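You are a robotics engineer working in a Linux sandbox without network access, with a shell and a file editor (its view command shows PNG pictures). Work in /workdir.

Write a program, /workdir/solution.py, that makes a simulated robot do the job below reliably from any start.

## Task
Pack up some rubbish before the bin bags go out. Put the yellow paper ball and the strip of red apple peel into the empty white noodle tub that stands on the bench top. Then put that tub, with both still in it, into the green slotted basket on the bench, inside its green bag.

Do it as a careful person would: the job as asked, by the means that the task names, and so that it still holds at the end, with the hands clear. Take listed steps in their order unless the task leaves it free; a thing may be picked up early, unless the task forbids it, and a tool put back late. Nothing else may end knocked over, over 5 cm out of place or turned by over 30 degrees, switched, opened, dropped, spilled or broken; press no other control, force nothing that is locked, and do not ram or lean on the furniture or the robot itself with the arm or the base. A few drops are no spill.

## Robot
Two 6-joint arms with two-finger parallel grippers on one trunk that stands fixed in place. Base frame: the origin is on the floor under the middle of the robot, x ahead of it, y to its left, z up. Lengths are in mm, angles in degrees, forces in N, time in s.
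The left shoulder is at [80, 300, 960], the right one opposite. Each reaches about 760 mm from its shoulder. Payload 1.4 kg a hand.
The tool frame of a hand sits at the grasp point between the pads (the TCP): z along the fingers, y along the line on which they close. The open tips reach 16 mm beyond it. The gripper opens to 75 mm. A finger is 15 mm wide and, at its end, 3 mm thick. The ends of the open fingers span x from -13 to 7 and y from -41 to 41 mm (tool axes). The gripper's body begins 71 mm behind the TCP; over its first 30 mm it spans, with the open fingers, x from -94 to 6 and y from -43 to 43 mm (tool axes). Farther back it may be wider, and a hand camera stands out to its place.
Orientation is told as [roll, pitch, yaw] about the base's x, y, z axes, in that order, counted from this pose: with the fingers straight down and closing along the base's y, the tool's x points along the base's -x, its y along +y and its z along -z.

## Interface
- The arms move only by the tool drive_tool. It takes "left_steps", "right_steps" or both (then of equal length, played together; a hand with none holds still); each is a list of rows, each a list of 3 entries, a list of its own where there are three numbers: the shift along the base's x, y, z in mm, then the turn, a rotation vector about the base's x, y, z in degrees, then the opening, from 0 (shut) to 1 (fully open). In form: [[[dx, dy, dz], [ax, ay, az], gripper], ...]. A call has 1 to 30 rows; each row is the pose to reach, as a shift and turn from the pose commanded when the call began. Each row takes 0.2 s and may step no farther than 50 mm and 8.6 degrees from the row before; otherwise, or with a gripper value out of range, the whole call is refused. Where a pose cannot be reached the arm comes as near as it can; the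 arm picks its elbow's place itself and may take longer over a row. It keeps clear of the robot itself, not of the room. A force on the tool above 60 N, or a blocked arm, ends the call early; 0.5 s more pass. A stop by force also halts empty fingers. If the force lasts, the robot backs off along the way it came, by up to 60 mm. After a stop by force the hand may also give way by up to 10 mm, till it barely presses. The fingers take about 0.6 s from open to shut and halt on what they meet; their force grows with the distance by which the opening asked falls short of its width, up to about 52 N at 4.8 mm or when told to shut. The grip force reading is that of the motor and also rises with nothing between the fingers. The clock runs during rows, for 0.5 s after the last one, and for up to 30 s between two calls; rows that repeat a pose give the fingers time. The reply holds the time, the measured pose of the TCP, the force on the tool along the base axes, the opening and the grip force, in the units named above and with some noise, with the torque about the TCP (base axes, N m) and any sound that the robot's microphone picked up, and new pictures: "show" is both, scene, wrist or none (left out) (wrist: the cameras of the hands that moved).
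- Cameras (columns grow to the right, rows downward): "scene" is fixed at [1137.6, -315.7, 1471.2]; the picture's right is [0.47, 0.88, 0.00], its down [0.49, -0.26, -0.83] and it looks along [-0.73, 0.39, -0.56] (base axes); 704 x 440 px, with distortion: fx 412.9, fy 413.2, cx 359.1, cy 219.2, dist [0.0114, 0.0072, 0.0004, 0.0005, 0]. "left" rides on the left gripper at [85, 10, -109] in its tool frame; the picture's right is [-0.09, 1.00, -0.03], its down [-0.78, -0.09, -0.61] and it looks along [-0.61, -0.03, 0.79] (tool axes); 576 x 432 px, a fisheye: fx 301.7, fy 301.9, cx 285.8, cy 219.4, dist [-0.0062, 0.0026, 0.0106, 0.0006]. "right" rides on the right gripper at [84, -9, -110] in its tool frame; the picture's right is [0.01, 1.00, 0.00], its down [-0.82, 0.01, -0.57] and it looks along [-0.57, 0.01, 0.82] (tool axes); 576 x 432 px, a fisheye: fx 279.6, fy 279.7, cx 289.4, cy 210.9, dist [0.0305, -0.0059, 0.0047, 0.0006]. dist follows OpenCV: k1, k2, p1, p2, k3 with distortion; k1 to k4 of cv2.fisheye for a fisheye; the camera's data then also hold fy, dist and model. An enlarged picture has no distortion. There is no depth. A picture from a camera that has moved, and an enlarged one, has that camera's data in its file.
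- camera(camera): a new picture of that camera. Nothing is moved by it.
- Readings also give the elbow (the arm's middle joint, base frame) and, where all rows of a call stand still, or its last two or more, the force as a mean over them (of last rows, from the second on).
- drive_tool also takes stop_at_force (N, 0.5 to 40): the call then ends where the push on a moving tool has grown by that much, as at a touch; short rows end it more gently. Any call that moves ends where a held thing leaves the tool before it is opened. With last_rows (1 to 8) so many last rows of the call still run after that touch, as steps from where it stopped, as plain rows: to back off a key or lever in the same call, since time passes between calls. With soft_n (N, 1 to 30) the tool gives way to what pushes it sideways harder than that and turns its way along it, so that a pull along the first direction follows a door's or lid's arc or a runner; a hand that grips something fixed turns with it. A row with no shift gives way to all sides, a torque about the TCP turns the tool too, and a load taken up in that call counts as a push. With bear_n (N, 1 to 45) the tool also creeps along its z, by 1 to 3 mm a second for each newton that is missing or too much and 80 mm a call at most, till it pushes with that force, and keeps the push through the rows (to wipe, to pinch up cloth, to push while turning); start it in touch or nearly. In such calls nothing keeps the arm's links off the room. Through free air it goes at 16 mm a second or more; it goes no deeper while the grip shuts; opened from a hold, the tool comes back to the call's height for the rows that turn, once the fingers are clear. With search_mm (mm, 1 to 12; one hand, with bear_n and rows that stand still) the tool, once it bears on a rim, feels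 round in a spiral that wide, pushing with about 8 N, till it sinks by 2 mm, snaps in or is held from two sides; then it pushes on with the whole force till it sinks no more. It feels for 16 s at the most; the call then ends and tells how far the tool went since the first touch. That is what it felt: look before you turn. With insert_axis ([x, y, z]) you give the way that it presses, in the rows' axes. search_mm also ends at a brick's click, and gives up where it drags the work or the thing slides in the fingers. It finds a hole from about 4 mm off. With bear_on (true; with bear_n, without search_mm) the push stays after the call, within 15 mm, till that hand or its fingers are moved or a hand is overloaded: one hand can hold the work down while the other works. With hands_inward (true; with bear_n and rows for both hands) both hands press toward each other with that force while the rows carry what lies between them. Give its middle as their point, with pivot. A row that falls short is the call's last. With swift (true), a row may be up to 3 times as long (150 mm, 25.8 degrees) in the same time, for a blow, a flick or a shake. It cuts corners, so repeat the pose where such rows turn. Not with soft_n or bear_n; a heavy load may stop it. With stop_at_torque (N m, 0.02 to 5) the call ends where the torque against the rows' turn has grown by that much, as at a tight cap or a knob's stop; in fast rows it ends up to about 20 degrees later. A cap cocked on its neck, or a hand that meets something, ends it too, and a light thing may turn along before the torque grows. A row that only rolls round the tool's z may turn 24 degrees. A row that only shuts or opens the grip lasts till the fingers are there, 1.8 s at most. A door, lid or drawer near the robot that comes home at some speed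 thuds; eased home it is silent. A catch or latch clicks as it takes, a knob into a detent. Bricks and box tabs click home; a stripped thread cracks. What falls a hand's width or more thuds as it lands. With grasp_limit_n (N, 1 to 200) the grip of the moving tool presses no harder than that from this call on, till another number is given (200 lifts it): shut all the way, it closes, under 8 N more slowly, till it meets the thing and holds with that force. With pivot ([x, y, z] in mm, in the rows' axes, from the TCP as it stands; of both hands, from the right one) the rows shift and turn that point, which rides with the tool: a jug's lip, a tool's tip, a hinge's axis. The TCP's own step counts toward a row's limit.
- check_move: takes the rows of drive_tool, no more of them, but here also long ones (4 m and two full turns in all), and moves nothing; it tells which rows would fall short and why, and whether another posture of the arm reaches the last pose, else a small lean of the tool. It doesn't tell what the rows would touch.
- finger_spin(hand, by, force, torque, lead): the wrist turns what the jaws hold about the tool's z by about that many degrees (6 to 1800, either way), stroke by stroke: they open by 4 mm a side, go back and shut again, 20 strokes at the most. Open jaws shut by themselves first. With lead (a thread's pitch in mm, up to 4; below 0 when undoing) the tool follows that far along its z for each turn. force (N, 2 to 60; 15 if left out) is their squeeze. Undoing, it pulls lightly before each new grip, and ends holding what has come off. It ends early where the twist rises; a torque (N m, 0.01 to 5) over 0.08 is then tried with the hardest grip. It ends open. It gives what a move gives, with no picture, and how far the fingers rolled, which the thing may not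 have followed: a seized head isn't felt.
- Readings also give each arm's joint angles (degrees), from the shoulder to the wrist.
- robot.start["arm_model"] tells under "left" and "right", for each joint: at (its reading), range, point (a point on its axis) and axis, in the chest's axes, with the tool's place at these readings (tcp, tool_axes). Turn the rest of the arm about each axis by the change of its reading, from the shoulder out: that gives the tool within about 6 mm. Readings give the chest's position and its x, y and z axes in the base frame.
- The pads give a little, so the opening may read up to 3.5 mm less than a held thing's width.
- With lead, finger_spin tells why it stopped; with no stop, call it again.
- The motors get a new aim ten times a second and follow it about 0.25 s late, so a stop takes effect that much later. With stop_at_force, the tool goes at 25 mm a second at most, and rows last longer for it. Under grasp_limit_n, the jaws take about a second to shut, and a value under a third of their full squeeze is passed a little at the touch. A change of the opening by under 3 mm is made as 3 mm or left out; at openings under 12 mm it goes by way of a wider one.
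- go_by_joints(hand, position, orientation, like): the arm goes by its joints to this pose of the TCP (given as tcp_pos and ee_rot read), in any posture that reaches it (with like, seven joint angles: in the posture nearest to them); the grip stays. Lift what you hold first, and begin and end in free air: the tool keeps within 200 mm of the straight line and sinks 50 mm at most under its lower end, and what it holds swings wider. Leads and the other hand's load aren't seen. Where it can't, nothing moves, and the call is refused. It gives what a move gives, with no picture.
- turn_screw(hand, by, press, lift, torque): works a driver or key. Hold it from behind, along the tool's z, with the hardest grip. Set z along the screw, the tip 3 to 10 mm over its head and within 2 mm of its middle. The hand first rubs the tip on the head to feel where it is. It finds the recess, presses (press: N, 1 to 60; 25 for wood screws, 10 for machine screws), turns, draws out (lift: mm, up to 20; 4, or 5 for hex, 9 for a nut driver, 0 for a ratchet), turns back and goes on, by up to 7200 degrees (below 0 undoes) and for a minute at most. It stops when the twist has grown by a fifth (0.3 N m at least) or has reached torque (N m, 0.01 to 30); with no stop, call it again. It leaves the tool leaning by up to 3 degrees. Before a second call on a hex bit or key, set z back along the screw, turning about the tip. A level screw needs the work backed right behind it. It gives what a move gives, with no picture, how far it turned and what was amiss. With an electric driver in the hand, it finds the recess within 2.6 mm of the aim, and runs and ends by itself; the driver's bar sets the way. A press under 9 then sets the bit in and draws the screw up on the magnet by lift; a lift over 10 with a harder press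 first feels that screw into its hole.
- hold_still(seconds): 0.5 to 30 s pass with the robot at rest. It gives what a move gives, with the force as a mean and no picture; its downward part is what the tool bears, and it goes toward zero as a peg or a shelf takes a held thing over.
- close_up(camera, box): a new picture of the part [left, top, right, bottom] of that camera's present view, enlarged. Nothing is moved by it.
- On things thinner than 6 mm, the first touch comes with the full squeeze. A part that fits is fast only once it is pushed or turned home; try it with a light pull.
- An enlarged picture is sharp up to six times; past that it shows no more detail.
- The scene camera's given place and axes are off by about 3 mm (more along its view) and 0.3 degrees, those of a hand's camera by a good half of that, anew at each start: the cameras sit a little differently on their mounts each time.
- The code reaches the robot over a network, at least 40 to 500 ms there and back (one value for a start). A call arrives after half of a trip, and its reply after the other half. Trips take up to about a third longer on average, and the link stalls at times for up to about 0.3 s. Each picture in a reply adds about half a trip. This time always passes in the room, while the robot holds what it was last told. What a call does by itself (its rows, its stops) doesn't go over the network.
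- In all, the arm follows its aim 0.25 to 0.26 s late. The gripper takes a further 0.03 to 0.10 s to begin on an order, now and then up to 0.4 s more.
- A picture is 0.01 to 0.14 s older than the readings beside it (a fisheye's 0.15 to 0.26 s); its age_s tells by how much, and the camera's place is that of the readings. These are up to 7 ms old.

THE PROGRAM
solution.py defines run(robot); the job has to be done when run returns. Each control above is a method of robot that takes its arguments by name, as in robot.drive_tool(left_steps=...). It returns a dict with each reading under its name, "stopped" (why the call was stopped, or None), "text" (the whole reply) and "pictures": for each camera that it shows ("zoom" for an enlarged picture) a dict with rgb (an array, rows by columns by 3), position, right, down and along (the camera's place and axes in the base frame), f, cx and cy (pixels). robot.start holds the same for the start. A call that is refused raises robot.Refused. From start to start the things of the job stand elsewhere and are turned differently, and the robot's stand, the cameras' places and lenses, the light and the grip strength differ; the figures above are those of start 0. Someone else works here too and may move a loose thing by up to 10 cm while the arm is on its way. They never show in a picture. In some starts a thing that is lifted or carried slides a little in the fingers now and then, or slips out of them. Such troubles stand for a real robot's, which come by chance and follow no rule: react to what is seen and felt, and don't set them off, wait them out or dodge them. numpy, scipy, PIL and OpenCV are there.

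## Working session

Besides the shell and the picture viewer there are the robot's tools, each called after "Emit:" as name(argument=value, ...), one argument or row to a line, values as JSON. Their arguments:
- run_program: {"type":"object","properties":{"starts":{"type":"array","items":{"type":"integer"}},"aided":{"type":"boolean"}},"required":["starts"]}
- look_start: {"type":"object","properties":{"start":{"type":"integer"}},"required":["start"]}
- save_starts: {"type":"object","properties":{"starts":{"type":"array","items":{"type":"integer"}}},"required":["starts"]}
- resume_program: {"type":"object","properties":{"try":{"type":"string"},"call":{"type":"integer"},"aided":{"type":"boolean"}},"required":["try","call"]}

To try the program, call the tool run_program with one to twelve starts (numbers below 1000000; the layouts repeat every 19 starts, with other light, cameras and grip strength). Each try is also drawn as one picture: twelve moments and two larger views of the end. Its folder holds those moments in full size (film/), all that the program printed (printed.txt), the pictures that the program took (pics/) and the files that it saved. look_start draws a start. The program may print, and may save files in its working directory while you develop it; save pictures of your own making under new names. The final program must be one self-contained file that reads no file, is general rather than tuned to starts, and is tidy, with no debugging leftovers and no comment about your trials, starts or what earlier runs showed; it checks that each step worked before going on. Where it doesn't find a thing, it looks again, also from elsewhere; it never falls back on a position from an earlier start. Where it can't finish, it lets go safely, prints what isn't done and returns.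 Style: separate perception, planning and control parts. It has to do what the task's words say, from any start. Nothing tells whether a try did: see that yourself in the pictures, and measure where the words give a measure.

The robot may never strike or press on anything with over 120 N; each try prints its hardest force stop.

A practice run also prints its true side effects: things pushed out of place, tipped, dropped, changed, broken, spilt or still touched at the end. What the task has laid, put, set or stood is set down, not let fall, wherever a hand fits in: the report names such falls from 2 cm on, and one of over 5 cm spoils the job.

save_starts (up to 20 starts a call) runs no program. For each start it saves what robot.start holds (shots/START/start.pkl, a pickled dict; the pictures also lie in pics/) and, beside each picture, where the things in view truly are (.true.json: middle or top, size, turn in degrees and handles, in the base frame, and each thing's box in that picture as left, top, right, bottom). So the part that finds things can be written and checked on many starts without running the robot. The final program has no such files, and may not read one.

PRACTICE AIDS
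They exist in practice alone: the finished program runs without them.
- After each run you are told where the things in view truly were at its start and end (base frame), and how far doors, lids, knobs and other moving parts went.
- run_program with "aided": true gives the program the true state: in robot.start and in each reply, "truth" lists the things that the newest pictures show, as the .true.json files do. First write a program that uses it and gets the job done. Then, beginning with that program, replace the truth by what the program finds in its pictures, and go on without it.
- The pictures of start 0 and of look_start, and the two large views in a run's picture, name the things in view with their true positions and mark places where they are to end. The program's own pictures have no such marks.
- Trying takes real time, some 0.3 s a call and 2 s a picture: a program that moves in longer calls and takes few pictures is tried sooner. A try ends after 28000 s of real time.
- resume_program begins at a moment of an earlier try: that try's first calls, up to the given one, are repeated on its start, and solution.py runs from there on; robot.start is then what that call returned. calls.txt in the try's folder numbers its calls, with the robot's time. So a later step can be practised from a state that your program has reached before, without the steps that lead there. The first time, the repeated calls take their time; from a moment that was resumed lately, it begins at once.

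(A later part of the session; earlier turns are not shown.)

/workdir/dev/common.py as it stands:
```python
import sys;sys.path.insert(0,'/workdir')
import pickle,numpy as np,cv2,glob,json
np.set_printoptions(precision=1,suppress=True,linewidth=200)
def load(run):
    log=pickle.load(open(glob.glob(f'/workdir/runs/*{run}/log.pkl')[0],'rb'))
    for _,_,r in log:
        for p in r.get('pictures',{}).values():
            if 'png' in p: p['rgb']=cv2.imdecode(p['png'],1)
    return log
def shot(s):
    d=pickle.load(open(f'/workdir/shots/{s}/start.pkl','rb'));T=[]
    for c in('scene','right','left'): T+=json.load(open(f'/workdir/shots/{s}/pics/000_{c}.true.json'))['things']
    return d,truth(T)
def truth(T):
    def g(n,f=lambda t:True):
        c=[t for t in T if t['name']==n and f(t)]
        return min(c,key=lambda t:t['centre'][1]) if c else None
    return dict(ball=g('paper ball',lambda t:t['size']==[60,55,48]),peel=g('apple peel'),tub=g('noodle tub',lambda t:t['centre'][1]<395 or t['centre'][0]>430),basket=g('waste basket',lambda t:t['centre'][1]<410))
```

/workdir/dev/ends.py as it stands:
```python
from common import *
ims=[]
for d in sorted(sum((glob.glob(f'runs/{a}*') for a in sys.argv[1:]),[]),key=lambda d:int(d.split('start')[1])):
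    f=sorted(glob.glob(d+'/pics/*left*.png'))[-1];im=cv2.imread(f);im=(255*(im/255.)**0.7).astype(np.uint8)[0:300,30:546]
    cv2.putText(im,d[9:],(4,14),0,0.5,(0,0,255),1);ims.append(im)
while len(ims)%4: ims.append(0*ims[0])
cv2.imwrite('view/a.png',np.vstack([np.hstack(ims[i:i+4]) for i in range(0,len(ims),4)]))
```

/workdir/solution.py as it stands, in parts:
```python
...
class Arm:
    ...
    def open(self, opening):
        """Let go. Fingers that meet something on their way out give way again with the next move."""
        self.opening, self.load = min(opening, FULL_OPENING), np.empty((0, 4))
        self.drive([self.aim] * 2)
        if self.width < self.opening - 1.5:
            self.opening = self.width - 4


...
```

```bash
cd /workdir; sed -n 1130,1711p solution.py
```

```text
    return [way[i].toward(way[i + 1], mark - i) for i, mark in zip(index, marks)]


def within_row_limits(start, poses):
    rows = []
    for a, b in zip([start] + poses, poses):
        count = int(np.ceil(separation(a, b) / 46))
        rows += [a.toward(b, (i + 1) / count) for i in range(count)]
    return rows


class Trouble(Exception):
    """A step didn't work."""
    weight = 1


class DeadEnd(Trouble):
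    """A step didn't work, and another go is unlikely to help."""
    weight = 5


def in_reach(choice, name):
    if not choice.feasible:
        raise DeadEnd(f"{name} is out of reach")
    return choice


class Arm:
    """One arm: turns absolute poses into the robot's relative rows and keeps the latest readings."""
    MOST_ROWS = 30

    def __init__(self, robot, side):
        self.robot, self.side, self.reading = robot, side, robot.start
        self.aim, self.opening = self.read_pose, self.width
        self.camera = self.read_pose.inverse().times(View(robot.start["pictures"][side]).pose)
        self.kin = Kinematics(robot.start["arm_model"][side], np.array(robot.start["chest position"]))
        self.plan = Planner(self.kin, self.camera)
        self.trail = np.outer([1, -1], [0.25, 0.7, 0.6, 0.45, 0.3, 0.3])
        self.load = np.empty((0, 4))

    @property
    def read_pose(self):
        return Pose(np.array(self.reading[self.side + "_tcp_pos"], float),
                    turn("xyz", *self.reading[self.side + "_ee_rot"]) @ FINGERS_DOWN)

    @property
    def pose(self):
        return self.kin.as_real(self.read_pose)

    @property
    def width(self):
        return self.reading[self.side + "_gripper_width"]

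    @property
    def joints(self):
        return self.kin.joints(self.pose)[0]

    @property
    def lead(self):
        """How far each joint is aimed ahead of where it is."""
        return self.kin.joints(self.kin.as_real(self.aim))[0] - self.joints

    def look(self):
        view = View(self.robot.camera(camera=self.side)["pictures"][self.side])
        view.pose = self.pose.times(self.read_pose.inverse().times(view.pose))
        return view

    def drive(self, aims, **options):
        """Play one aim a row; aims are poses as the motors read them.

        The robot also stops when a thing leaves the fingers. That is no trouble unless the hand was to carry it.
        """
        grip = float(np.clip(self.opening / FULL_OPENING, 0, 1))
        while aims:
            aims = within_row_limits(self.aim, aims)
            part = aims[:int(np.ceil(len(aims) / np.ceil(len(aims) / self.MOST_ROWS)))]
            rows = [[(aim.p - self.aim.p).tolist(), turn_between(self.aim.R, aim.R).tolist(), grip] for aim in part]
            self.reading = self.robot.drive_tool(**{self.side + "_steps": rows}, **options)
            stopped = self.reading["stopped"]
            self.aim = self.read_pose if stopped else part[-1]
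            if stopped and (len(self.load) or "left the tool" not in stopped):
                raise Trouble(f"the {self.side} arm was {stopped}")
            aims = aims[1 + np.argmin([separation(self.aim, aim) for aim in part]) if stopped else len(part):]

    def follow(self, way, speed=160.0, free=True):
        """Move through the poses. Each soft joint is aimed ahead by as much as it has been seen to trail in free air."""
        before, lead, aims = self.joints, self.lead, []
        for pose in paced([self.pose] + list(way), speed):
            q = self.kin.joints(pose)[0]
            step, before = q - before, q
            lead = lead + (np.where(step > 0, self.trail[0], self.trail[1]) - lead) * np.minimum(0.7, abs(step) / 0.3)
            aims.append(self.kin.as_read(self.kin.pose(q + lead)))
        self.drive(aims)
        if free:
            seen = np.clip(before + lead - self.joints, -2, 2)
            for trail, moved in zip(self.trail, (step > 0.25, step < -0.25)):
                trail[moved] += 0.3 * (seen - trail)[moved]

    def settle(self, goal):
        """Creep onto a nearby pose, with too little lead rather than too much, so as not to overshoot it."""
        wanted = self.kin.joints(goal)[0]
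        for _ in range(3):
            if np.linalg.norm(goal.p - self.pose.p) < 3.5:
                break
            missing = wanted - self.joints
            lead = np.sign(missing) * np.clip(np.sign(missing) * self.lead, 0.6 * abs(self.trail).min(0), 1.5)
            aim = np.where(abs(missing) > 0.15, wanted + lead, self.joints + self.lead)
            self.drive(paced([self.aim, self.kin.as_read(self.kin.pose(aim))], 60))

    def wait(self):
        """Give the fingers time to get where they were told."""
        self.drive([self.aim] * 8)

    def shut(self, force):
        self.opening = 0.0
        self.drive([self.aim] * 2, grasp_limit_n=force)

    def open(self, opening):
        """Let go. Fingers that meet something on their way out give way again with the next move."""
        self.opening, self.load = min(opening, FULL_OPENING), np.empty((0, 4))
        self.drive([self.aim] * 2)
        if self.width < self.opening - 1.5:
            self.opening = self.width - 4


@dataclass
class Hold:
    """What the fingers have closed on: where they took it, the opening that frees it and, for the tub, how it sits."""
    kind: type
    taken_from: Pose
    opening: float
    tub_in_tool: Pose = None

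    def felt_by(self, arm):
        return self.kind.held_widths[0] < arm.width < self.kind.held_widths[1]


class Job:
    """The steps of the task. Each one looks before it acts, checks its outcome and raises Trouble if that is wrong."""
    LITTER_FORCE, TUB_FORCE = 10, 20
    MOST_SKEW = 13.0

    def __init__(self, robot):
        self.overview = Overview(robot)
        self.right, self.left = self.arms = Arm(robot, "right"), Arm(robot, "left")
        self.basket = find_bag(self.overview.view, self.overview.middle, self.overview.WORK_SPAN)
        self.tub = self.hold = None
        self.busy = self.left
        self.bench_as_read = {}
        self.finders = {kind: LitterFinder(kind) for kind in LITTER}
        self.in_tub, self.let_go_at, self.grips = {}, {}, dict.fromkeys(LITTER, 0)
        self.tub_in_basket = False

    # Moving about

    def obstacles(self, with_tub=True):
        solids = [(BASKET_WITH_BAG, self.basket), (TUB, self.tub if with_tub else None)]
        return Obstacles([solid for solid in solids if solid[1] is not None])

    def on_bench(self, arm, place, height=0.0):
        """The place at a height above the bench, as this arm reads the bench's height."""
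        return np.r_[place[:2], self.bench_as_read.get(arm, self.overview.bench) + height]

    def travel(self, arm, goal):
        if self.busy is not arm:
            self.park()
        self.busy = arm
        carries_tub = self.hold is not None and self.hold.kind is TubWall
        spheres = np.vstack([arm.plan.shape.whole(arm.opening), arm.load])
        way = arm.plan.path(arm.pose, goal, spheres, self.overview.bench, self.obstacles(not carries_tub))
        arm.follow(way, 110 if carries_tub else 160)

    def rise(self, arm, height):
        missing = self.overview.bench + height - arm.pose.p[2]
        if missing > 10:
            arm.follow([arm.plan.above(arm.pose, part * missing) for part in (0.25, 0.5, 0.75, 1)], 100)

    def park(self):
        """Fold the working arm away, out of the other's way and of the fixed camera's sight."""
        if self.busy:
            sights = [self.overview.middle] + [foot + 100 * UP for _, foot in self.obstacles().solids]
            self.travel(self.busy, self.busy.plan.rest(self.overview.view.pose.p, sights))
        self.busy = None

    def check_hold(self, arm):
        if not self.hold.felt_by(arm):
            raise Trouble(f"{self.hold.kind.name} isn't in the fingers")

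    def let_go(self, arm):
        self.let_go_at[self.hold.kind] = arm.pose.p
        opening, self.hold = self.hold.opening, None
        arm.open(opening)

    # Looking

    def search(self, find, likely=None):
        """Look over the bench with the hands' cameras till the finder gives something; None if it never does."""
        for arm in self.arms:
            lookouts = list(arm.plan.lookouts(self.overview.bench))
            if likely is not None:
                near = self.on_bench(arm, likely)
                viewpoint = arm.plan.viewpoint(near, 290, self.obstacles())
                lookouts = [(viewpoint.pose, near)] * int(viewpoint.feasible) + lookouts
            for pose, near in lookouts:
                self.travel(arm, pose)
                found = find(arm.look(), near)
                if found is not None:
                    return found
        return None

    def survey(self):
        """Find the basket and the tub."""
        self.park()
        self.overview.look()
        self.tub, self.basket = self.overview.tub(), self.overview.basket()
        if self.basket is None:
            self.basket = self.search(lambda view, near: find_bag(view, near, 250))
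        if self.basket is None:
            raise DeadEnd("the basket wasn't found")
        if self.tub is None:
            self.tub = self.search(find_tub)
        if self.tub is None:
            raise DeadEnd("the tub wasn't found")

    def sight_tub(self, arm, view, slack):
        """The tub in a hand's picture. Away from its last place it takes a better fit, as clutter may pass for it there."""
        near = self.on_bench(arm, self.tub)
        finder = TubFinder(view, near)
        seen = finder.standing(near, 36, slack)
        if seen.share < 0.75:
            elsewhere = finder.standing(near, 124, slack)
            seen = elsewhere if elsewhere.share > max(seen.share, 0.65) else seen
        if not seen.sure:
            raise Trouble("the tub isn't where it was")
        return seen

    def gauge_by_tub(self, arm, pose):
        """Find the tub from a stand-off to a pose at it, and tell whether it is still in its place.

        As it stands upright on the bench, it also shows how the hand is really turned and how high the arm reads the bench.
        """
        expected = self.on_bench(arm, self.tub)
        self.travel(arm, arm.plan.stand_off(pose, expected + 55 * UP, 260))
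        seen = self.sight_tub(arm, arm.look(), 7)
        righting = levelling(seen.axis)
        skew = righting @ arm.kin.skew
        if seen.share < 0.6 or np.linalg.norm(turn_between(np.eye(3), skew)) > self.MOST_SKEW:
            arm.kin.skew = np.eye(3)
            raise Trouble("the tub doesn't show clearly")
        self.tub = arm.pose.p + righting @ (seen.foot - arm.pose.p)
        if np.linalg.norm(self.tub - expected) > 30:
            return False
        arm.kin.skew, self.bench_as_read[arm] = skew, self.tub[2]
        self.overview.note_bench(self.tub[2])
        return True

    def line_up_with_tub(self, arm, plan):
        """Go to the start of a planned way down to the tub. Gives that plan, and the rim's small shift as seen from there."""
        for _ in range(5):
            choice = in_reach(plan(), "the tub")
            if not self.gauge_by_tub(arm, choice.pose):
                continue
            choice = in_reach(plan(choice), "the tub")
            arm.follow([arm.plan.above(choice.way[0], 20), choice.way[0]], 100)
            seen = self.sight_tub(arm, arm.look(), 2)
            shift = seen.foot + TUB.height * (seen.axis - UP) - self.on_bench(arm, self.tub)
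            if np.linalg.norm(shift[:2]) < 20:
                return choice, shift
            self.tub = self.tub + shift
        raise Trouble("the tub's place is in doubt")

    def inspect_tub(self):
        """Look into the tub from above and note what lies where in it."""
        for _ in range(3):
            for arm in sorted(self.arms, key=lambda arm: arm is not self.busy):
                aimed_at = self.on_bench(arm, self.tub)
                viewpoint = arm.plan.viewpoint(aimed_at, 280, self.obstacles())
                if viewpoint.feasible:
                    break
            self.travel(arm, viewpoint.pose)
            view = arm.look()
            self.tub = self.sight_tub(arm, view, 1).foot
            if np.linalg.norm(self.tub - aimed_at) < 35:
                break
        self.in_tub = {kind: place - self.tub for kind, place in litter_in_tub(view, self.tub).items()
                       if kind in self.let_go_at}

    def sight_litter(self, arm, kind, near):
        found = self.finders[kind].find(arm.look(), near, 150, 25)
        found = [patch for patch in found if patch.misses(near) < 20] + [patch for patch in found if patch.doubt < 7]
        if not found:
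            raise Trouble(f"{kind.name} isn't where it was")
        return found[0]

    def lies_free(self, patch):
        """Whether the patch is on the robot's part of the bench, and not something seen within the tub."""
        return (min(arm.kin.reach(patch.middle) for arm in self.arms) < 780
                and patch.misses(self.tub + TUB_MIDDLE) > TUB.foot)

    def locate(self, kind):
        """The litter on the bench; None if it shows in the tub, or nowhere."""
        finder, handled = self.finders[kind], kind in self.let_go_at

        def find(view, near):
            return next(filter(self.lies_free, finder.find(view, near + kind.middle_height * UP, 350, 4.5)), None)

        if handled:
            self.park()
        self.overview.look()
        patch = self.overview.litter(finder, self.lies_free)
        if patch is None or patch.doubt > 3:
            if self.busy:
                self.park()
                return self.locate(kind)
            if handled:
                self.inspect_tub()
            if kind in self.in_tub:
                return None
        return patch or self.search(find, self.let_go_at.get(kind))

    # The litter

    def litter_grasp(self, arm, kind, patch, like=None):
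        """On its edge the peel is a wedge that may squeeze out, so each new grip takes it at another place."""
        if kind is Ball:
            return arm.plan.ball_grasp(patch, self.obstacles(), like)
        beyond = PEEL_GRIP_PLACES[self.grips[Peel] % len(PEEL_GRIP_PLACES)]
        return arm.plan.peel_grasp(patch, beyond, self.obstacles(), like)

    def touch_bench(self, arm, pose):
        """Go down by small steps till the hand stops following them: the fingertips then rest on the bench."""
        arm.follow([backed_off(pose, 14), pose.shifted(4 * UP)], 45, free=False)
        for depth in (2, 8, 14, 20, 26):
            before = arm.pose.p[2]
            arm.follow([pose.shifted(-depth * UP)], 45, free=False)
            if before - arm.pose.p[2] < 3 and arm.pose.p[2] > pose.p[2] - depth + 6:
                break
        self.bench_as_read[arm] = lowest_tip(arm.pose, arm.opening)

    def close_in(self, arm, kind, patch, grasp):
        """Bring the open fingers round the litter, looking again at each height. Gives where it lies."""
        heights, sightings, tolerance = [100, 45, 0], [], 7
        for _ in range(12):
            height = heights.pop(0)
            touching = height == 0 and kind is Peel
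            if height == 100:
                self.travel(arm, backed_off(grasp.pose, height))
            elif touching:
                self.touch_bench(arm, grasp.pose)
            else:
                start = 0.7 * np.linalg.norm(arm.pose.p - grasp.pose.p) + 0.3 * height
                arm.follow([backed_off(grasp.pose, start), backed_off(grasp.pose, height)], 70, free=height > 0)
            seen = self.sight_litter(arm, kind, patch.middle)
            sightings = sightings + [seen] if seen.misses(patch.middle) < 14 else [seen]
            level = self.on_bench(arm, seen.middle, kind.middle_height)[2]
            before, patch = patch, replace(seen, middle=triangulate(kind, sightings, level, 1.5 if touching else 7))
            moved = kind.moved(before, patch)
            grasp = in_reach(self.litter_grasp(arm, kind, patch, None if moved else grasp), kind.name)
            if moved:
                heights = [100, 45, 0]
            elif height == 0:
                if np.linalg.norm(grasp.pose.p - arm.pose.p) < tolerance:
                    return patch
                heights, tolerance = [0], tolerance + 4
            if height == 0:
                arm.follow([backed_off(arm.pose, 60 if moved else 20)], 70, free=False)
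        raise Trouble(f"the fingers don't get round {kind.name}")

    def pick_up(self, kind, patch):
        for arm in self.arms:
            patch.middle = self.on_bench(arm, patch.middle, kind.middle_height)
            grasp = self.litter_grasp(arm, kind, patch)
            if grasp.feasible:
                break
        arm.opening = kind.opening
        try:
            between_fingers = self.close_in(arm, kind, patch, in_reach(grasp, kind.name))
        except Trouble:
            self.finders[kind].note_miss(patch.middle)
            raise
        self.grips[kind] += 1
        arm.shut(self.LITTER_FORCE)
        arm.load, self.hold = kind.load(arm.pose, between_fingers), Hold(kind, arm.pose, arm.width + 6)
        self.finders[kind].note_taken(self.overview.view, patch.middle)
        self.check_hold(arm)
        arm.follow([backed_off(arm.pose, 80)], 100, free=False)
        self.check_hold(arm)
        return arm

    def put_in_tub(self, arm):
        """Lower the litter into the tub, let go, back out and feel whether the fingers are empty."""
        hold, load = self.hold, arm.load

        def plan(like=None):
            foot = self.on_bench(arm, self.tub)
            ball = foot + self.in_tub[Ball] if Ball in self.in_tub else None
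            return arm.plan.release_in_tub(foot, load, hold.opening, ball, self.obstacles(with_tub=False), like)

        release, _ = self.line_up_with_tub(arm, plan)
        self.check_hold(arm)
        arm.follow(release.way[1:-1], 70, free=False)
        arm.settle(release.pose)
        self.let_go(arm)
        arm.follow([release.way[-2]], 70, free=False)
        arm.open(hold.opening + 12)
        arm.opening = arm.width - 4
        arm.follow(release.way[-3::-1], 100, free=False)
        arm.shut(self.LITTER_FORCE)
        if hold.felt_by(arm):
            self.hold, arm.load = hold, load
            raise Trouble(f"{hold.kind.name} stayed in the fingers")

    def bin_litter(self, kind):
        """Get it into the tub. A peel that has been let go and shows nowhere may lie under the ball, so that passes."""
        patch = self.locate(kind)
        if patch is not None:
            self.put_in_tub(self.pick_up(kind, patch))
            self.inspect_tub()
            if kind not in self.in_tub:
                raise Trouble(f"{kind.name} doesn't show in the tub")
        elif kind not in self.in_tub and not (kind is Peel and kind in self.let_go_at):
            raise DeadEnd(f"{kind.name} wasn't found")

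    # The tub

    def take_tub(self, arm, grip):
        def plan(like=None):
            return arm.plan.tub_grasp(self.on_bench(arm, self.tub), grip, self.obstacles(with_tub=False), like)

        arm.opening = RIM_OPENING
        grasp, shift = self.line_up_with_tub(arm, plan)
        *way, pose = [pose.shifted(np.clip(shift, -6, 6) / 2) for pose in grasp.way[1:]]
        arm.follow(way, 70)
        arm.settle(pose)
        arm.shut(self.TUB_FORCE)
        self.hold = Hold(TubWall, arm.pose, RIM_RELEASE_OPENING, grip.inverse())
        self.check_hold(arm)
        arm.follow([arm.plan.above(pose, 40)], 70)
        self.sight_held_tub(arm)

    def sight_held_tub(self, arm):
        """Note how the tub sits in the fingers now."""
        self.check_hold(arm)
        expected = arm.pose.times(self.hold.tub_in_tool)
        seen = TubFinder(arm.look(), expected.p).held(arm.pose, self.hold.tub_in_tool)
        if seen.sure:
            self.hold.tub_in_tool = arm.pose.inverse().times(Pose(seen.foot, levelling(seen.axis).T))
        arm.load = tub_spheres(self.hold.tub_in_tool)

    def set_down(self, arm, pose):
        self.travel(arm, backed_off(pose, 50))
        arm.follow([backed_off(pose, 10)], 60, free=False)
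        arm.settle(pose)
        opening = self.hold.opening + 20
        self.let_go(arm)
        arm.open(opening)
        arm.follow([backed_off(pose, 60)], 70, free=False)

    def set_tub_down(self, arm, place):
        foot, grip = self.on_bench(arm, place), self.hold.tub_in_tool.inverse()
        self.set_down(arm, arm.plan.tub_grasp(foot, grip, self.obstacles(with_tub=False)).pose)
        self.tub = foot

    def bring_tub_near(self, arm):
        """Stand the tub on a bare place that both arms reach."""
        spot = shared_spot(self.tub, BareBench(self.overview.view, self.tub), [a.kin for a in self.arms])
        self.take_tub(arm, arm.plan.rim_grasp(self.on_bench(arm, self.tub), self.obstacles(with_tub=False))[0])
        self.set_tub_down(arm, spot)
        self.survey()

    def misreading(self, arm):
        """By how much the arm's readings differ here from the fixed camera's, judged by the held tub.

        A difference larger than the arm's play means a wrong fit, and is left out.
        """
        expected = arm.pose.times(self.hold.tub_in_tool)
        seen = self.overview.held_tub(expected)
        difference = np.zeros(3) if seen is None else expected.point(TUB_MIDDLE) - seen
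        return 0.75 * difference if np.linalg.norm(difference) < 25 else np.zeros(3)

    def carry_over_basket(self, arm):
        """Hold the tub over the basket, looking at both again. Gives the way down."""
        for _ in range(3):
            release = in_reach(arm.plan.release_in_basket(self.basket, self.hold.tub_in_tool), "the basket")
            self.travel(arm, release.way[0])
            self.sight_held_tub(arm)
            misreading = self.misreading(arm)
            before, seen = self.basket, self.overview.basket_near(self.basket)
            self.basket = before if seen is None else seen
            if np.linalg.norm(self.basket - before) < 20:
                self.basket = (self.basket + before) / 2
                release = arm.plan.release_in_basket(self.basket + misreading, self.hold.tub_in_tool, release)
                if release.feasible:
                    return release
        raise Trouble("the tub can't be lined up with the basket")

    def put_tub_in_basket(self):
        arm = self.left
        self.survey()
        grip, grasp = arm.plan.rim_grasp(self.on_bench(arm, self.tub), self.obstacles(with_tub=False))
        if not grasp.feasible:
            self.bring_tub_near(self.right)
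            grip, _ = arm.plan.rim_grasp(self.on_bench(arm, self.tub), self.obstacles(with_tub=False))
        self.take_tub(arm, grip)
        release = self.carry_over_basket(arm)
        arm.follow(release.way, 50, free=False)
        self.let_go(arm)
        self.tub = None
        arm.follow(release.way[-2::-1], 80, free=False)

    def inspect_basket(self):
        """Look into the basket from above and note whether the tub is in it, and whether it still holds litter."""
        arm, floor = self.left, self.basket + 20 * UP
        arm.opening = FULL_OPENING
        self.travel(arm, arm.plan.viewpoint(floor + 60 * UP, 330, self.obstacles()).pose)
        view = arm.look()
        self.tub_in_basket = tub_in_bag(view, self.basket)
        if self.tub_in_basket:
            seen = TubFinder(view, floor).standing(floor, 48, 12)
            if not litter_in_tub(view, seen.foot):
                self.in_tub = {}
        self.park()

    # The whole

    def stand_back(self):
        """Put down what the working hand holds, and lift that hand clear."""
        arm = self.busy
        if arm is None:
            return
        if self.hold:
            arm.wait()
        if self.hold and not (self.hold.felt_by(arm) and np.linalg.norm(arm.pose.p - self.hold.taken_from.p) > 15):
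            self.let_go(arm)
        if self.hold and self.hold.kind is TubWall:
            if np.linalg.norm((arm.pose.p - self.basket)[:2]) < BASKET_WITH_BAG.rim:
                self.rise(arm, BASKET_WITH_BAG.height + TUB.height + 15)
            self.set_tub_down(arm, self.tub)
        elif self.hold:
            self.rise(arm, 150)
            self.set_down(arm, self.hold.taken_from)
        self.rise(arm, 290 if arm is self.left else 150)

    def carry_out(self):
        """Do what is still to do."""
        tub_handled = TubWall in self.let_go_at
        if tub_handled and self.basket is not None:
            self.inspect_basket()
        if self.tub_in_basket:
            return
        self.survey()
        if tub_handled:
            self.inspect_tub()
        for kind in LITTER:
            if kind not in self.in_tub:
                self.bin_litter(kind)
        self.put_tub_in_basket()
        self.inspect_basket()
        if not self.tub_in_basket:
            raise Trouble("the tub doesn't show in the basket")

    def left_undone(self):
        return ([f"{kind.name} wasn't seen in the tub" for kind in LITTER if kind not in self.in_tub]
                + ["the tub wasn't seen in the basket"] * (not self.tub_in_basket))


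def run(robot):
    job, patience = Job(robot), 15
    job.left.open(0.0)
    while patience > -8:
        try:
            job.stand_back()
            if patience > 0:
                job.carry_out()
            job.park()
            break
        except (Trouble, robot.Refused) as trouble:
            print(f"Setback: {trouble}.")
            patience -= getattr(trouble, "weight", DeadEnd.weight)
    if job.hold:
        job.let_go(job.busy)
    print("Not done: " + "; ".join(job.left_undone()) if job.left_undone() else "Done.")
```

```bash
cd /workdir; python - <<'X'
import ast,re,collections
src=open('solution.py').read()
t=ast.parse(src)
words=collections.Counter(re.findall(r'[A-Za-z_]\w*',src))
for n in ast.walk(t):
    if isinstance(n,(ast.FunctionDef,ast.ClassDef)) and words[n.name]<2: print('unused def',n.name)
    if isinstance(n,ast.Name) and isinstance(n.ctx,ast.Store) and words[n.id]<2: print('unused name',n.id,n.lineno)
    if isinstance(n,ast.Attribute) and isinstance(n.ctx,ast.Store) and words[n.attr]<2: print('unused attr',n.attr,n.lineno)
for f in ast.walk(t):
    if isinstance(f,ast.FunctionDef):
        st={n.id for n in ast.walk(f) if isinstance(n,ast.Name) and isinstance(n.ctx,ast.Store)}|{a.arg for a in f.args.args}
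        ld={n.id for n in ast.walk(f) if isinstance(n,ast.Name) and isinstance(n.ctx,ast.Load)}
        for x in st-ld-{'_','self'}: print('unused local',f.name,x)
print(max(len(l) for l in src.splitlines()), sum(len(l)>120 for l in src.splitlines()))
print([l for l in src.splitlines() if '#' in l])
X
grep -n "open(" solution.py | head -20
```

```text
127 16
['# ---------------------------------------------------------------------------------------------', '# Perception', '# ---------------------------------------------------------------------------------------------', '# ---------------------------------------------------------------------------------------------', '# Planning', '# ---------------------------------------------------------------------------------------------', '# ---------------------------------------------------------------------------------------------', '# Control', '# ---------------------------------------------------------------------------------------------', '    # Moving about', '    # Looking', '    # The litter', '    # The tub', '    # The whole']
1247:    def open(self, opening):
1321:        arm.open(opening)
1534:        arm.open(hold.opening + 12)
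1585:        arm.open(opening)
1698:    job.left.open(0.0)
```

Emit:
run_program(
  starts=[31414,882168,489240,990181,55372,945662,165470,119705,390853,911631,259550,262442],
)

```text
start 31414: the program ran to its end; ended at 155 s after 78 calls; force stops 0; side effects: none; picture: runs/028_start31414/film.png
truly, at the start (base frame, mm): paper ball middle [639.0, -25.0, 775.0], turned 34.0 degrees; noodle tub middle [484.0, -17.0, 794.0], turned 58.0 degrees; apple peel middle [598.0, -210.0, 757.0], turned -144.0 degrees; waste basket middle [528.0, 300.0, 857.0], turned 49.0 degrees; black bin's bag middle [322.0, 514.0, 897.0]; black waste bin middle [319.0, 518.0, 871.0], turned 49.0 degrees; green basket's bag middle [526.0, 300.0, 890.0]; black bin's bag drawstring middle [322.0, 517.0, 920.0]; green basket's bag drawstring middle [527.0, 309.0, 893.0]; waste basket middle [599.0, 568.0, 857.0], turned 49.0 degrees; outer folded bag strip middle [696.0, 158.0, 763.0], its own corners [[581.0, 116.0, 752.0], [673.0, 38.0, 752.0], [742.0, 119.0, 752.0], [651.0, 197.0, 752.0]], 37% lying open; bin bag roll middle [709.0, 173.0, 770.0], turned -41.0 degrees; inner folded bag strip middle [709.0, 173.0, 768.0], its own corners [[651.0, 198.0, 752.0], [743.0, 120.0, 752.0], [757.0, 136.0, 753.0], [665.0, 214.0, 753.0]], 15% lying open
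truly, at the end (base frame, mm): paper ball middle [537.0, 288.0, 818.0], turned 23.0 degrees; noodle tub middle [531.0, 293.0, 832.0], turned 101.0 degrees; apple peel middle [498.0, 294.0, 796.0], turned -96.0 degrees; waste basket middle [528.0, 299.0, 857.0], turned 49.0 degrees; black bin's bag drawstring middle [322.0, 517.0, 920.0]; black bin's bag middle [322.0, 514.0, 897.0]; green basket's bag drawstring middle [522.0, 298.0, 906.0]; black waste bin middle [319.0, 518.0, 871.0], turned 49.0 degrees; green basket's bag middle [524.0, 299.0, 876.0]
truly, parts that move: spray bottle trigger turns from 0 (shut) to 20 (open) degrees: -0 at the start, -0 to -0 on the way, -0 at the end
Done.

start 882168: the program ran to its end; ended at 143 s after 79 calls; force stops 0; side effects: none; picture: runs/028_start882168/film.png
truly, at the start (base frame, mm): paper ball middle [635.0, -83.0, 783.0], turned -6.0 degrees; noodle tub middle [444.0, 82.0, 802.0], turned 122.0 degrees; apple peel middle [557.0, -191.0, 764.0], turned 60.0 degrees; waste basket middle [519.0, 284.0, 864.0], turned 45.0 degrees; green basket's bag middle [517.0, 284.0, 898.0]; green basket's bag drawstring middle [519.0, 293.0, 900.0]; black bin's bag middle [328.0, 512.0, 904.0]; black waste bin middle [325.0, 516.0, 879.0], turned 45.0 degrees; black bin's bag drawstring middle [329.0, 514.0, 928.0]; waste basket middle [609.0, 546.0, 864.0], turned 45.0 degrees; outer folded bag strip middle [676.0, 130.0, 771.0], its own corners [[559.0, 97.0, 759.0], [644.0, 12.0, 759.0], [719.0, 89.0, 760.0], [634.0, 173.0, 760.0]], 37% lying open; bin bag roll middle [690.0, 144.0, 778.0], turned -45.0 degrees; inner folded bag strip middle [690.0, 144.0, 775.0], its own corners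 [[635.0, 173.0, 760.0], [720.0, 89.0, 760.0], [735.0, 104.0, 760.0], [650.0, 188.0, 760.0]], 15% lying open
truly, at the end (base frame, mm): paper ball middle [499.0, 268.0, 825.0], turned 98.0 degrees; noodle tub middle [520.0, 278.0, 838.0], turned 167.0 degrees; apple peel middle [511.0, 304.0, 793.0], turned -164.0 degrees; waste basket middle [519.0, 284.0, 864.0], turned 45.0 degrees; black bin's bag drawstring middle [329.0, 514.0, 928.0]; black bin's bag middle [328.0, 512.0, 904.0]; green basket's bag drawstring middle [516.0, 282.0, 913.0]; black waste bin middle [325.0, 516.0, 879.0], turned 45.0 degrees; green basket's bag middle [515.0, 284.0, 883.0]
truly, parts that move: spray bottle trigger turns from 0 (shut) to 20 (open) degrees: -0 at the start, -0 to -0 on the way, -0 at the end
Done.

start 489240: the program ran to its end; ended at 161 s after 77 calls; force stops 0; side effects: none; picture: runs/028_start489240/film.png
truly, at the start (base frame, mm): paper ball middle [639.0, -202.0, 790.0], turned -146.0 degrees; noodle tub middle [444.0, 0.0, 809.0], turned 67.0 degrees; apple peel middle [526.0, -125.0, 772.0], turned 153.0 degrees; waste basket middle [501.0, 271.0, 872.0], turned 47.0 degrees; green basket's bag middle [499.0, 272.0, 905.0]; green basket's bag drawstring middle [501.0, 280.0, 905.0]; black bin's bag middle [304.0, 493.0, 912.0]; black waste bin middle [301.0, 498.0, 886.0], turned 47.0 degrees; black bin's bag drawstring middle [305.0, 496.0, 935.0]; noodle tub middle [304.0, 490.0, 815.0], turned 87.0 degrees; outer folded bag strip middle [662.0, 121.0, 778.0], its own corners [[546.0, 85.0, 767.0], [634.0, 3.0, 767.0], [707.0, 81.0, 767.0], [619.0, 163.0, 767.0]], 37% lying open; bin bag roll middle [676.0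, 136.0, 785.0], turned -43.0 degrees; waste basket middle [584.0, 535.0, 872.0], turned 47.0 degrees; inner folded bag strip middle [676.0, 136.0, 783.0], its own corners [[620.0, 163.0, 767.0], [707.0, 82.0, 767.0], [722.0, 97.0, 767.0], [634.0, 179.0, 767.0]], 15% lying open; paper ball middle [745.0, -40.0, 788.0], turned -21.0 degrees
truly, at the end (base frame, mm): paper ball middle [480.0, 282.0, 820.0], turned -53.0 degrees; noodle tub middle [495.0, 270.0, 830.0], turned 98.0 degrees; apple peel middle [512.0, 265.0, 791.0], turned -154.0 degrees; waste basket middle [500.0, 270.0, 872.0], turned 47.0 degrees; black bin's bag drawstring middle [305.0, 496.0, 935.0]; black bin's bag middle [304.0, 493.0, 912.0]; green basket's bag drawstring middle [498.0, 281.0, 912.0]; black waste bin middle [301.0, 498.0, 886.0], turned 47.0 degrees; green basket's bag middle [497.0, 271.0, 891.0]; noodle tub middle [304.0, 490.0, 815.0], turned 87.0 degrees
truly, parts that move: spray bottle trigger turns from 0 (shut) to 20 (open) degrees: -0 at the start, -0 to -0 on the way, -0 at the end
Done.

start 990181: the program ran to its end; ended at 146 s after 79 calls; force stops 0; side effects: none; picture: runs/028_start990181/film.png
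truly, at the start (base frame, mm): paper ball middle [623.0, -141.0, 778.0], turned -20.0 degrees; noodle tub middle [413.0, 76.0, 797.0], turned 2.0 degrees; apple peel middle [550.0, -194.0, 760.0], turned -41.0 degrees; waste basket middle [516.0, 285.0, 859.0], turned 47.0 degrees; black bin's bag middle [319.0, 507.0, 900.0]; green basket's bag middle [515.0, 286.0, 893.0]; black waste bin middle [316.0, 512.0, 874.0], turned 47.0 degrees; green basket's bag drawstring middle [516.0, 294.0, 895.0]; black bin's bag drawstring middle [320.0, 510.0, 923.0]; waste basket middle [599.0, 550.0, 859.0], turned 47.0 degrees; outer folded bag strip middle [678.0, 136.0, 766.0], its own corners [[562.0, 99.0, 754.0], [650.0, 18.0, 754.0], [723.0, 96.0, 755.0], [635.0, 178.0, 755.0]], 37% lying open; bin bag roll middle [692.0, 151.0, 773.0], turned -43.0 degrees; inner folded bag strip middle [692.0, 151.0, 771.0], its own corners [[636.0, 178.0, 755.0], [723.0, 97.0, 755.0], [738.0, 112.0, 755.0], [650.0, 194.0, 755.0]], 15% lying open
truly, at the end (base frame, mm): paper ball middle [541.0, 278.0, 816.0], turned 53.0 degrees; noodle tub middle [524.0, 284.0, 831.0], turned 20.0 degrees; apple peel middle [501.0, 294.0, 791.0], turned 53.0 degrees; waste basket middle [517.0, 287.0, 859.0], turned 47.0 degrees; black bin's bag drawstring middle [320.0, 510.0, 923.0]; black bin's bag middle [319.0, 507.0, 900.0]; green basket's bag drawstring middle [520.0, 285.0, 909.0]; black waste bin middle [316.0, 512.0, 874.0], turned 47.0 degrees; green basket's bag middle [514.0, 285.0, 879.0]
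truly, parts that move: spray bottle trigger turns from 0 (shut) to 20 (open) degrees: -0 at the start, -0 to -0 on the way, -0 at the end
Done.

start 55372: the program ran to its end; ended at 152 s after 95 calls; force stops 0; side effects: none; picture: runs/028_start55372/film.png
truly, at the start (base frame, mm): paper ball middle [670.0, -171.0, 791.0], turned 0.0 degrees; noodle tub middle [494.0, 68.0, 810.0], turned 87.0 degrees; apple peel middle [612.0, -99.0, 772.0], turned -32.0 degrees; waste basket middle [585.0, 315.0, 872.0], turned 43.0 degrees; black bin's bag middle [403.0, 550.0, 912.0]; black waste bin middle [400.0, 555.0, 887.0], turned 43.0 degrees; green basket's bag middle [584.0, 316.0, 906.0]; black bin's bag drawstring middle [403.0, 553.0, 936.0]; green basket's bag drawstring middle [585.0, 325.0, 908.0]
truly, at the end (base frame, mm): paper ball middle [558.0, 308.0, 823.0], turned 93.0 degrees; noodle tub middle [581.0, 314.0, 833.0], turned 128.0 degrees; apple peel middle [602.0, 326.0, 789.0], turned 120.0 degrees; waste basket middle [584.0, 316.0, 872.0], turned 43.0 degrees; black bin's bag drawstring middle [403.0, 553.0, 936.0]; black bin's bag middle [403.0, 550.0, 912.0]; green basket's bag drawstring middle [580.0, 318.0, 922.0]; black waste bin middle [400.0, 555.0, 887.0], turned 43.0 degrees; green basket's bag middle [581.0, 317.0, 890.0]
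truly, parts that move: spray bottle trigger turns from 0 (shut) to 20 (open) degrees: -0 at the start, -0 to -0 on the way, -0 at the end
Done.

start 945662: the program ran to its end; ended at 149 s after 78 calls; force stops 0; side effects: none; picture: runs/028_start945662/film.png
truly, at the start (base frame, mm): paper ball middle [543.0, 4.0, 792.0], turned -53.0 degrees; noodle tub middle [386.0, 90.0, 810.0], turned 131.0 degrees; apple peel middle [491.0, -142.0, 773.0], turned 52.0 degrees; waste basket middle [426.0, 361.0, 873.0], turned 51.0 degrees; outer folded bag strip middle [597.0, 222.0, 780.0], its own corners [[483.0, 178.0, 768.0], [576.0, 102.0, 768.0], [644.0, 185.0, 768.0], [551.0, 261.0, 768.0]], 37% lying open; bin bag roll middle [610.0, 237.0, 787.0], turned -39.0 degrees; inner folded bag strip middle [609.0, 237.0, 784.0], its own corners [[551.0, 261.0, 768.0], [644.0, 185.0, 768.0], [658.0, 202.0, 769.0], [565.0, 278.0, 769.0]], 15% lying open; green basket's bag middle [424.0, 361.0, 906.0]; green basket's bag drawstring middle [425.0, 370.0, 908.0]; paper ball middle [690.0, 66.0, 790.0], turned -17.0 degrees; sponge middle [688.0, 327.0, 784.0]; orange peel middle [741.0, 172.0, 774.0], turned 40.0 degrees; spray bottle middle [659.0, 491.0, 903.0], turned -139.0 degrees; paper cup middle [823.0, 282.0, 824.0], turned 71.0 degrees; spray bottle trigger middle [687.0, 515.0, 993.0], turned to -0.0 degrees (shut 0.0, open 20.0); water bottle middle [837.0, 447.0, 874.0], turned 91.0 degrees
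truly, at the end (base frame, mm): paper ball middle [453.0, 356.0, 826.0], turned -49.0 degrees; noodle tub middle [432.0, 360.0, 840.0], turned -178.0 degrees; apple peel middle [415.0, 358.0, 804.0], turned 70.0 degrees; waste basket middle [430.0, 360.0, 873.0], turned 48.0 degrees; green basket's bag drawstring middle [429.0, 363.0, 920.0]; green basket's bag middle [427.0, 360.0, 892.0]; black bin's bag drawstring middle [216.0, 573.0, 937.0]; black bin's bag middle [215.0, 570.0, 913.0]; black waste bin middle [212.0, 574.0, 888.0], turned 51.0 degrees
truly, parts that move: spray bottle trigger turns from 0 (shut) to 20 (open) degrees: -0 at the start, -0 to -0 on the way, -0 at the end
Done.

start 165470: the program ran to its end; ended at 137 s after 77 calls; force stops 0; side effects: none; picture: runs/028_start165470/film.png
truly, at the start (base frame, mm): paper ball middle [535.0, -186.0, 791.0], turned -68.0 degrees; noodle tub middle [432.0, 22.0, 809.0], turned -159.0 degrees; apple peel middle [526.0, -59.0, 772.0], turned -151.0 degrees; waste basket middle [512.0, 254.0, 872.0], turned 43.0 degrees; black bin's bag middle [333.0, 491.0, 912.0]; black waste bin middle [330.0, 495.0, 887.0], turned 43.0 degrees; black bin's bag drawstring middle [333.0, 494.0, 936.0]; noodle tub middle [332.0, 487.0, 815.0], turned 83.0 degrees; greasy napkin middle [332.0, 486.0, 807.0], turned 167.0 degrees; green basket's bag middle [510.0, 255.0, 905.0]; green basket's bag drawstring middle [513.0, 263.0, 906.0]; waste basket middle [615.0, 511.0, 872.0], turned 43.0 degrees; paper ball middle [731.0, -75.0, 788.0], turned -25.0 degrees; outer folded bag strip middle [661.0, 92.0, 779.0], its own corners [[543.0, 65.0, 767.0], [624.0, -24.0, 767.0],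 [703.0, 49.0, 767.0], [621.0, 137.0, 767.0]], 37% lying open; bin bag roll middle [676.0, 106.0, 786.0], turned -47.0 degrees; inner folded bag strip middle [676.0, 106.0, 783.0], its own corners [[622.0, 138.0, 767.0], [703.0, 49.0, 767.0], [719.0, 64.0, 768.0], [638.0, 152.0, 768.0]], 15% lying open
truly, at the end (base frame, mm): paper ball middle [502.0, 278.0, 817.0], turned 76.0 degrees; noodle tub middle [510.0, 262.0, 835.0], turned -117.0 degrees; apple peel middle [533.0, 274.0, 794.0], turned -58.0 degrees; waste basket middle [511.0, 261.0, 872.0], turned 43.0 degrees; black bin's bag drawstring middle [333.0, 494.0, 935.0]; black bin's bag middle [333.0, 491.0, 912.0]; green basket's bag drawstring middle [511.0, 273.0, 914.0]; black waste bin middle [330.0, 495.0, 887.0], turned 43.0 degrees; green basket's bag middle [509.0, 263.0, 892.0]; noodle tub middle [332.0, 488.0, 815.0], turned 83.0 degrees; greasy napkin middle [332.0, 486.0, 807.0], turned 167.0 degrees
truly, parts that move: spray bottle trigger turns from 0 (shut) to 20 (open) degrees: -0 at the start, -0 to -0 on the way, -0 at the end
Done.

start 119705: the program ran to its end; ended at 153 s after 80 calls; force stops 0; side effects: none; picture: runs/028_start119705/film.png
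truly, at the start (base frame, mm): paper ball middle [574.0, -15.0, 789.0], turned 139.0 degrees; noodle tub middle [403.0, 118.0, 807.0], turned -176.0 degrees; apple peel middle [469.0, 5.0, 770.0], turned -69.0 degrees; waste basket middle [510.0, 340.0, 870.0], turned 42.0 degrees; green basket's bag middle [509.0, 341.0, 903.0]; green basket's bag drawstring middle [511.0, 350.0, 906.0]; black bin's bag middle [334.0, 580.0, 910.0]; black waste bin middle [332.0, 584.0, 885.0], turned 42.0 degrees; black bin's bag drawstring middle [335.0, 583.0, 934.0]; outer folded bag strip middle [658.0, 177.0, 777.0], its own corners [[539.0, 151.0, 765.0], [619.0, 62.0, 765.0], [698.0, 133.0, 765.0], [618.0, 222.0, 765.0]], 37% lying open; bin bag roll middle [673.0, 190.0, 784.0], turned -48.0 degrees; inner folded bag strip middle [672.0, 190.0, 781.0], its own corners [[619.0, 223.0, 765.0], [699.0, 134.0, 765.0], [715.0, 148.0, 766.0], [635.0, 237.0, 766.0]], 15% lying open; waste basket middle [617.0, 596.0, 870.0], turned 42.0 degrees
truly, at the end (base frame, mm): paper ball middle [490.0, 342.0, 821.0], turned -100.0 degrees; noodle tub middle [508.0, 338.0, 837.0], turned -135.0 degrees; apple peel middle [518.0, 348.0, 798.0], turned 90.0 degrees; waste basket middle [510.0, 341.0, 870.0], turned 42.0 degrees; green basket's bag drawstring middle [506.0, 347.0, 914.0]; green basket's bag middle [507.0, 342.0, 890.0]; black bin's bag drawstring middle [335.0, 583.0, 934.0]; black bin's bag middle [334.0, 580.0, 910.0]; black waste bin middle [332.0, 584.0, 885.0], turned 42.0 degrees
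truly, parts that move: spray bottle trigger turns from 0 (shut) to 20 (open) degrees: -0 at the start, -0 to -0 on the way, -0 at the end
Done.

start 390853: the program ran to its end; ended at 155 s after 79 calls; force stops 0; side effects: none; picture: runs/028_start390853/film.png
truly, at the start (base frame, mm): paper ball middle [627.0, 28.0, 790.0], turned -177.0 degrees; noodle tub middle [406.0, 191.0, 809.0], turned -147.0 degrees; apple peel middle [468.0, -16.0, 772.0], turned 168.0 degrees; waste basket middle [529.0, 376.0, 872.0], turned 46.0 degrees; green basket's bag middle [528.0, 376.0, 905.0]; green basket's bag drawstring middle [529.0, 385.0, 907.0]; black bin's bag middle [335.0, 601.0, 912.0]; black waste bin middle [333.0, 605.0, 886.0], turned 46.0 degrees; black bin's bag drawstring middle [336.0, 604.0, 935.0]; outer folded bag strip middle [689.0, 224.0, 778.0], its own corners [[572.0, 189.0, 767.0], [659.0, 106.0, 767.0], [733.0, 184.0, 767.0], [646.0, 267.0, 767.0]], 37% lying open; bin bag roll middle [703.0, 239.0, 785.0], turned -44.0 degrees; inner folded bag strip middle [702.0, 239.0, 783.0], its own corners [[647.0, 267.0, 767.0], [733.0, 184.0, 767.0], [748.0, 199.0, 768.0], [661.0, 282.0, 768.0]], 15% lying open
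truly, at the end (base frame, mm): paper ball middle [505.0, 385.0, 819.0], turned -134.0 degrees; noodle tub middle [523.0, 383.0, 836.0], turned -119.0 degrees; apple peel middle [532.0, 392.0, 798.0], turned -62.0 degrees; waste basket middle [526.0, 382.0, 872.0], turned 47.0 degrees; green basket's bag drawstring middle [523.0, 393.0, 921.0]; green basket's bag middle [524.0, 383.0, 891.0]; black bin's bag drawstring middle [336.0, 604.0, 935.0]; black bin's bag middle [335.0, 601.0, 912.0]; black waste bin middle [333.0, 605.0, 886.0], turned 46.0 degrees
truly, parts that move: spray bottle trigger turns from 0 (shut) to 20 (open) degrees: -0 at the start, -0 to -0 on the way, -0 at the end
Done.

start 911631: the program ran to its end; ended at 147 s after 81 calls; force stops 0; side effects: none; picture: runs/028_start911631/film.png
truly, at the start (base frame, mm): paper ball middle [670.0, -35.0, 786.0], turned -107.0 degrees; noodle tub middle [497.0, 118.0, 805.0], turned -40.0 degrees; apple peel middle [415.0, 48.0, 768.0], turned -147.0 degrees; waste basket middle [540.0, 350.0, 868.0], turned 42.0 degrees; green basket's bag middle [539.0, 351.0, 901.0]; green basket's bag drawstring middle [541.0, 359.0, 904.0]; black bin's bag middle [365.0, 590.0, 908.0]; black waste bin middle [362.0, 594.0, 882.0], turned 42.0 degrees; black bin's bag drawstring middle [366.0, 593.0, 931.0]; outer folded bag strip middle [688.0, 187.0, 774.0], its own corners [[569.0, 161.0, 763.0], [648.0, 71.0, 763.0], [728.0, 143.0, 763.0], [648.0, 232.0, 763.0]], 37% lying open; bin bag roll middle [703.0, 200.0, 781.0], turned -48.0 degrees; inner folded bag strip middle [702.0, 200.0, 779.0], its own corners [[649.0, 233.0, 763.0], [729.0, 143.0, 763.0], [745.0, 157.0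, 763.0], [665.0, 247.0, 763.0]], 15% lying open
truly, at the end (base frame, mm): paper ball middle [557.0, 327.0, 834.0], turned -66.0 degrees; noodle tub middle [542.0, 344.0, 844.0], turned -12.0 degrees; apple peel middle [528.0, 366.0, 800.0], turned -156.0 degrees; waste basket middle [540.0, 350.0, 868.0], turned 42.0 degrees; green basket's bag drawstring middle [535.0, 349.0, 917.0]; green basket's bag middle [536.0, 351.0, 888.0]; black bin's bag drawstring middle [366.0, 593.0, 931.0]; black bin's bag middle [365.0, 590.0, 908.0]; black waste bin middle [362.0, 594.0, 882.0], turned 42.0 degrees
truly, parts that move: spray bottle trigger turns from 0 (shut) to 20 (open) degrees: -0 at the start, -0 to -0 on the way, -0 at the end
Done.

start 259550: the program ran to its end; ended at 169 s after 79 calls; force stops 0; side effects: none; picture: runs/028_start259550/film.png
truly, at the start (base frame, mm): paper ball middle [515.0, -164.0, 778.0], turned -72.0 degrees; noodle tub middle [487.0, 6.0, 797.0], turned 137.0 degrees; apple peel middle [500.0, -230.0, 760.0], turned 98.0 degrees; waste basket middle [526.0, 230.0, 860.0], turned 48.0 degrees; black bin's bag middle [326.0, 450.0, 899.0]; black waste bin middle [324.0, 455.0, 874.0], turned 48.0 degrees; black bin's bag drawstring middle [327.0, 453.0, 923.0]; green basket's bag middle [524.0, 230.0, 893.0]; green basket's bag drawstring middle [525.0, 239.0, 896.0]; waste basket middle [606.0, 495.0, 860.0], turned 48.0 degrees; outer folded bag strip middle [689.0, 82.0, 766.0], its own corners [[573.0, 44.0, 755.0], [661.0, -37.0, 755.0], [734.0, 42.0, 755.0], [645.0, 123.0, 755.0]], 37% lying open; bin bag roll middle [702.0, 97.0, 773.0], turned -42.0 degrees; inner folded bag strip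 middle [702.0, 96.0, 771.0], its own corners [[645.0, 124.0, 755.0], [734.0, 43.0, 755.0], [749.0, 58.0, 756.0], [660.0, 139.0, 756.0]], 15% lying open
truly, at the end (base frame, mm): paper ball middle [511.0, 242.0, 803.0], turned 36.0 degrees; noodle tub middle [521.0, 228.0, 822.0], turned 161.0 degrees; apple peel middle [538.0, 235.0, 781.0], turned 98.0 degrees; waste basket middle [524.0, 230.0, 860.0], turned 48.0 degrees; black bin's bag drawstring middle [327.0, 453.0, 923.0]; black bin's bag middle [326.0, 450.0, 899.0]; black waste bin middle [324.0, 455.0, 874.0], turned 48.0 degrees; green basket's bag drawstring middle [519.0, 236.0, 907.0]; green basket's bag middle [521.0, 231.0, 879.0]
truly, parts that move: spray bottle trigger turns from 0 (shut) to 20 (open) degrees: -0 at the start, -0 to -0 on the way, -0 at the end
Done.

start 262442: the program ran to its end; ended at 199 s after 100 calls; force stops 0; side effects: none; picture: runs/028_start262442/film.png
truly, at the start (base frame, mm): paper ball middle [700.0, -309.0, 783.0], turned 127.0 degrees; noodle tub middle [619.0, -183.0, 802.0], turned 116.0 degrees; apple peel middle [523.0, -237.0, 764.0], turned -68.0 degrees; waste basket middle [595.0, 167.0, 864.0], turned 42.0 degrees; black bin's bag middle [419.0, 405.0, 904.0]; black waste bin middle [417.0, 410.0, 879.0], turned 43.0 degrees; black bin's bag drawstring middle [420.0, 409.0, 927.0]; green basket's bag middle [593.0, 167.0, 898.0]; green basket's bag drawstring middle [596.0, 176.0, 900.0]; waste basket middle [700.0, 423.0, 864.0], turned 42.0 degrees; outer folded bag strip middle [744.0, 4.0, 771.0], its own corners [[625.0, -23.0, 759.0], [705.0, -111.0, 759.0], [785.0, -40.0, 760.0], [704.0, 49.0,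 760.0]], 37% lying open; bin bag roll middle [758.0, 18.0, 778.0], turned -48.0 degrees; inner folded bag strip middle [758.0, 18.0, 775.0], its own corners [[704.0, 50.0, 760.0], [785.0, -39.0, 760.0], [801.0, -25.0, 760.0], [720.0, 64.0, 760.0]], 15% lying open
truly, at the end (base frame, mm): paper ball middle [584.0, 162.0, 806.0], turned -165.0 degrees; noodle tub middle [582.0, 176.0, 827.0], turned 152.0 degrees; apple peel middle [602.0, 188.0, 795.0], turned 149.0 degrees; waste basket middle [590.0, 170.0, 864.0], turned 39.0 degrees; black bin's bag drawstring middle [420.0, 409.0, 927.0]; black bin's bag middle [419.0, 405.0, 904.0]; black waste bin middle [417.0, 410.0, 879.0], turned 43.0 degrees; green basket's bag drawstring middle [594.0, 189.0, 925.0]; green basket's bag middle [591.0, 171.0, 883.0]
truly, parts that move: spray bottle trigger turns from 0 (shut) to 20 (open) degrees: -0 at the start, -0 to -0 on the way, -0 at the end
Done.
```

```bash
cd /workdir; cp solution.py old/final_028.py; cat runs/028_*/printed.txt | sort | uniq -c; python dev/ends.py 028; python -c "
from PIL import Image; print(Image.open('view/a.png').size)"
```

```text
     12 Done.
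(2064, 900)
```

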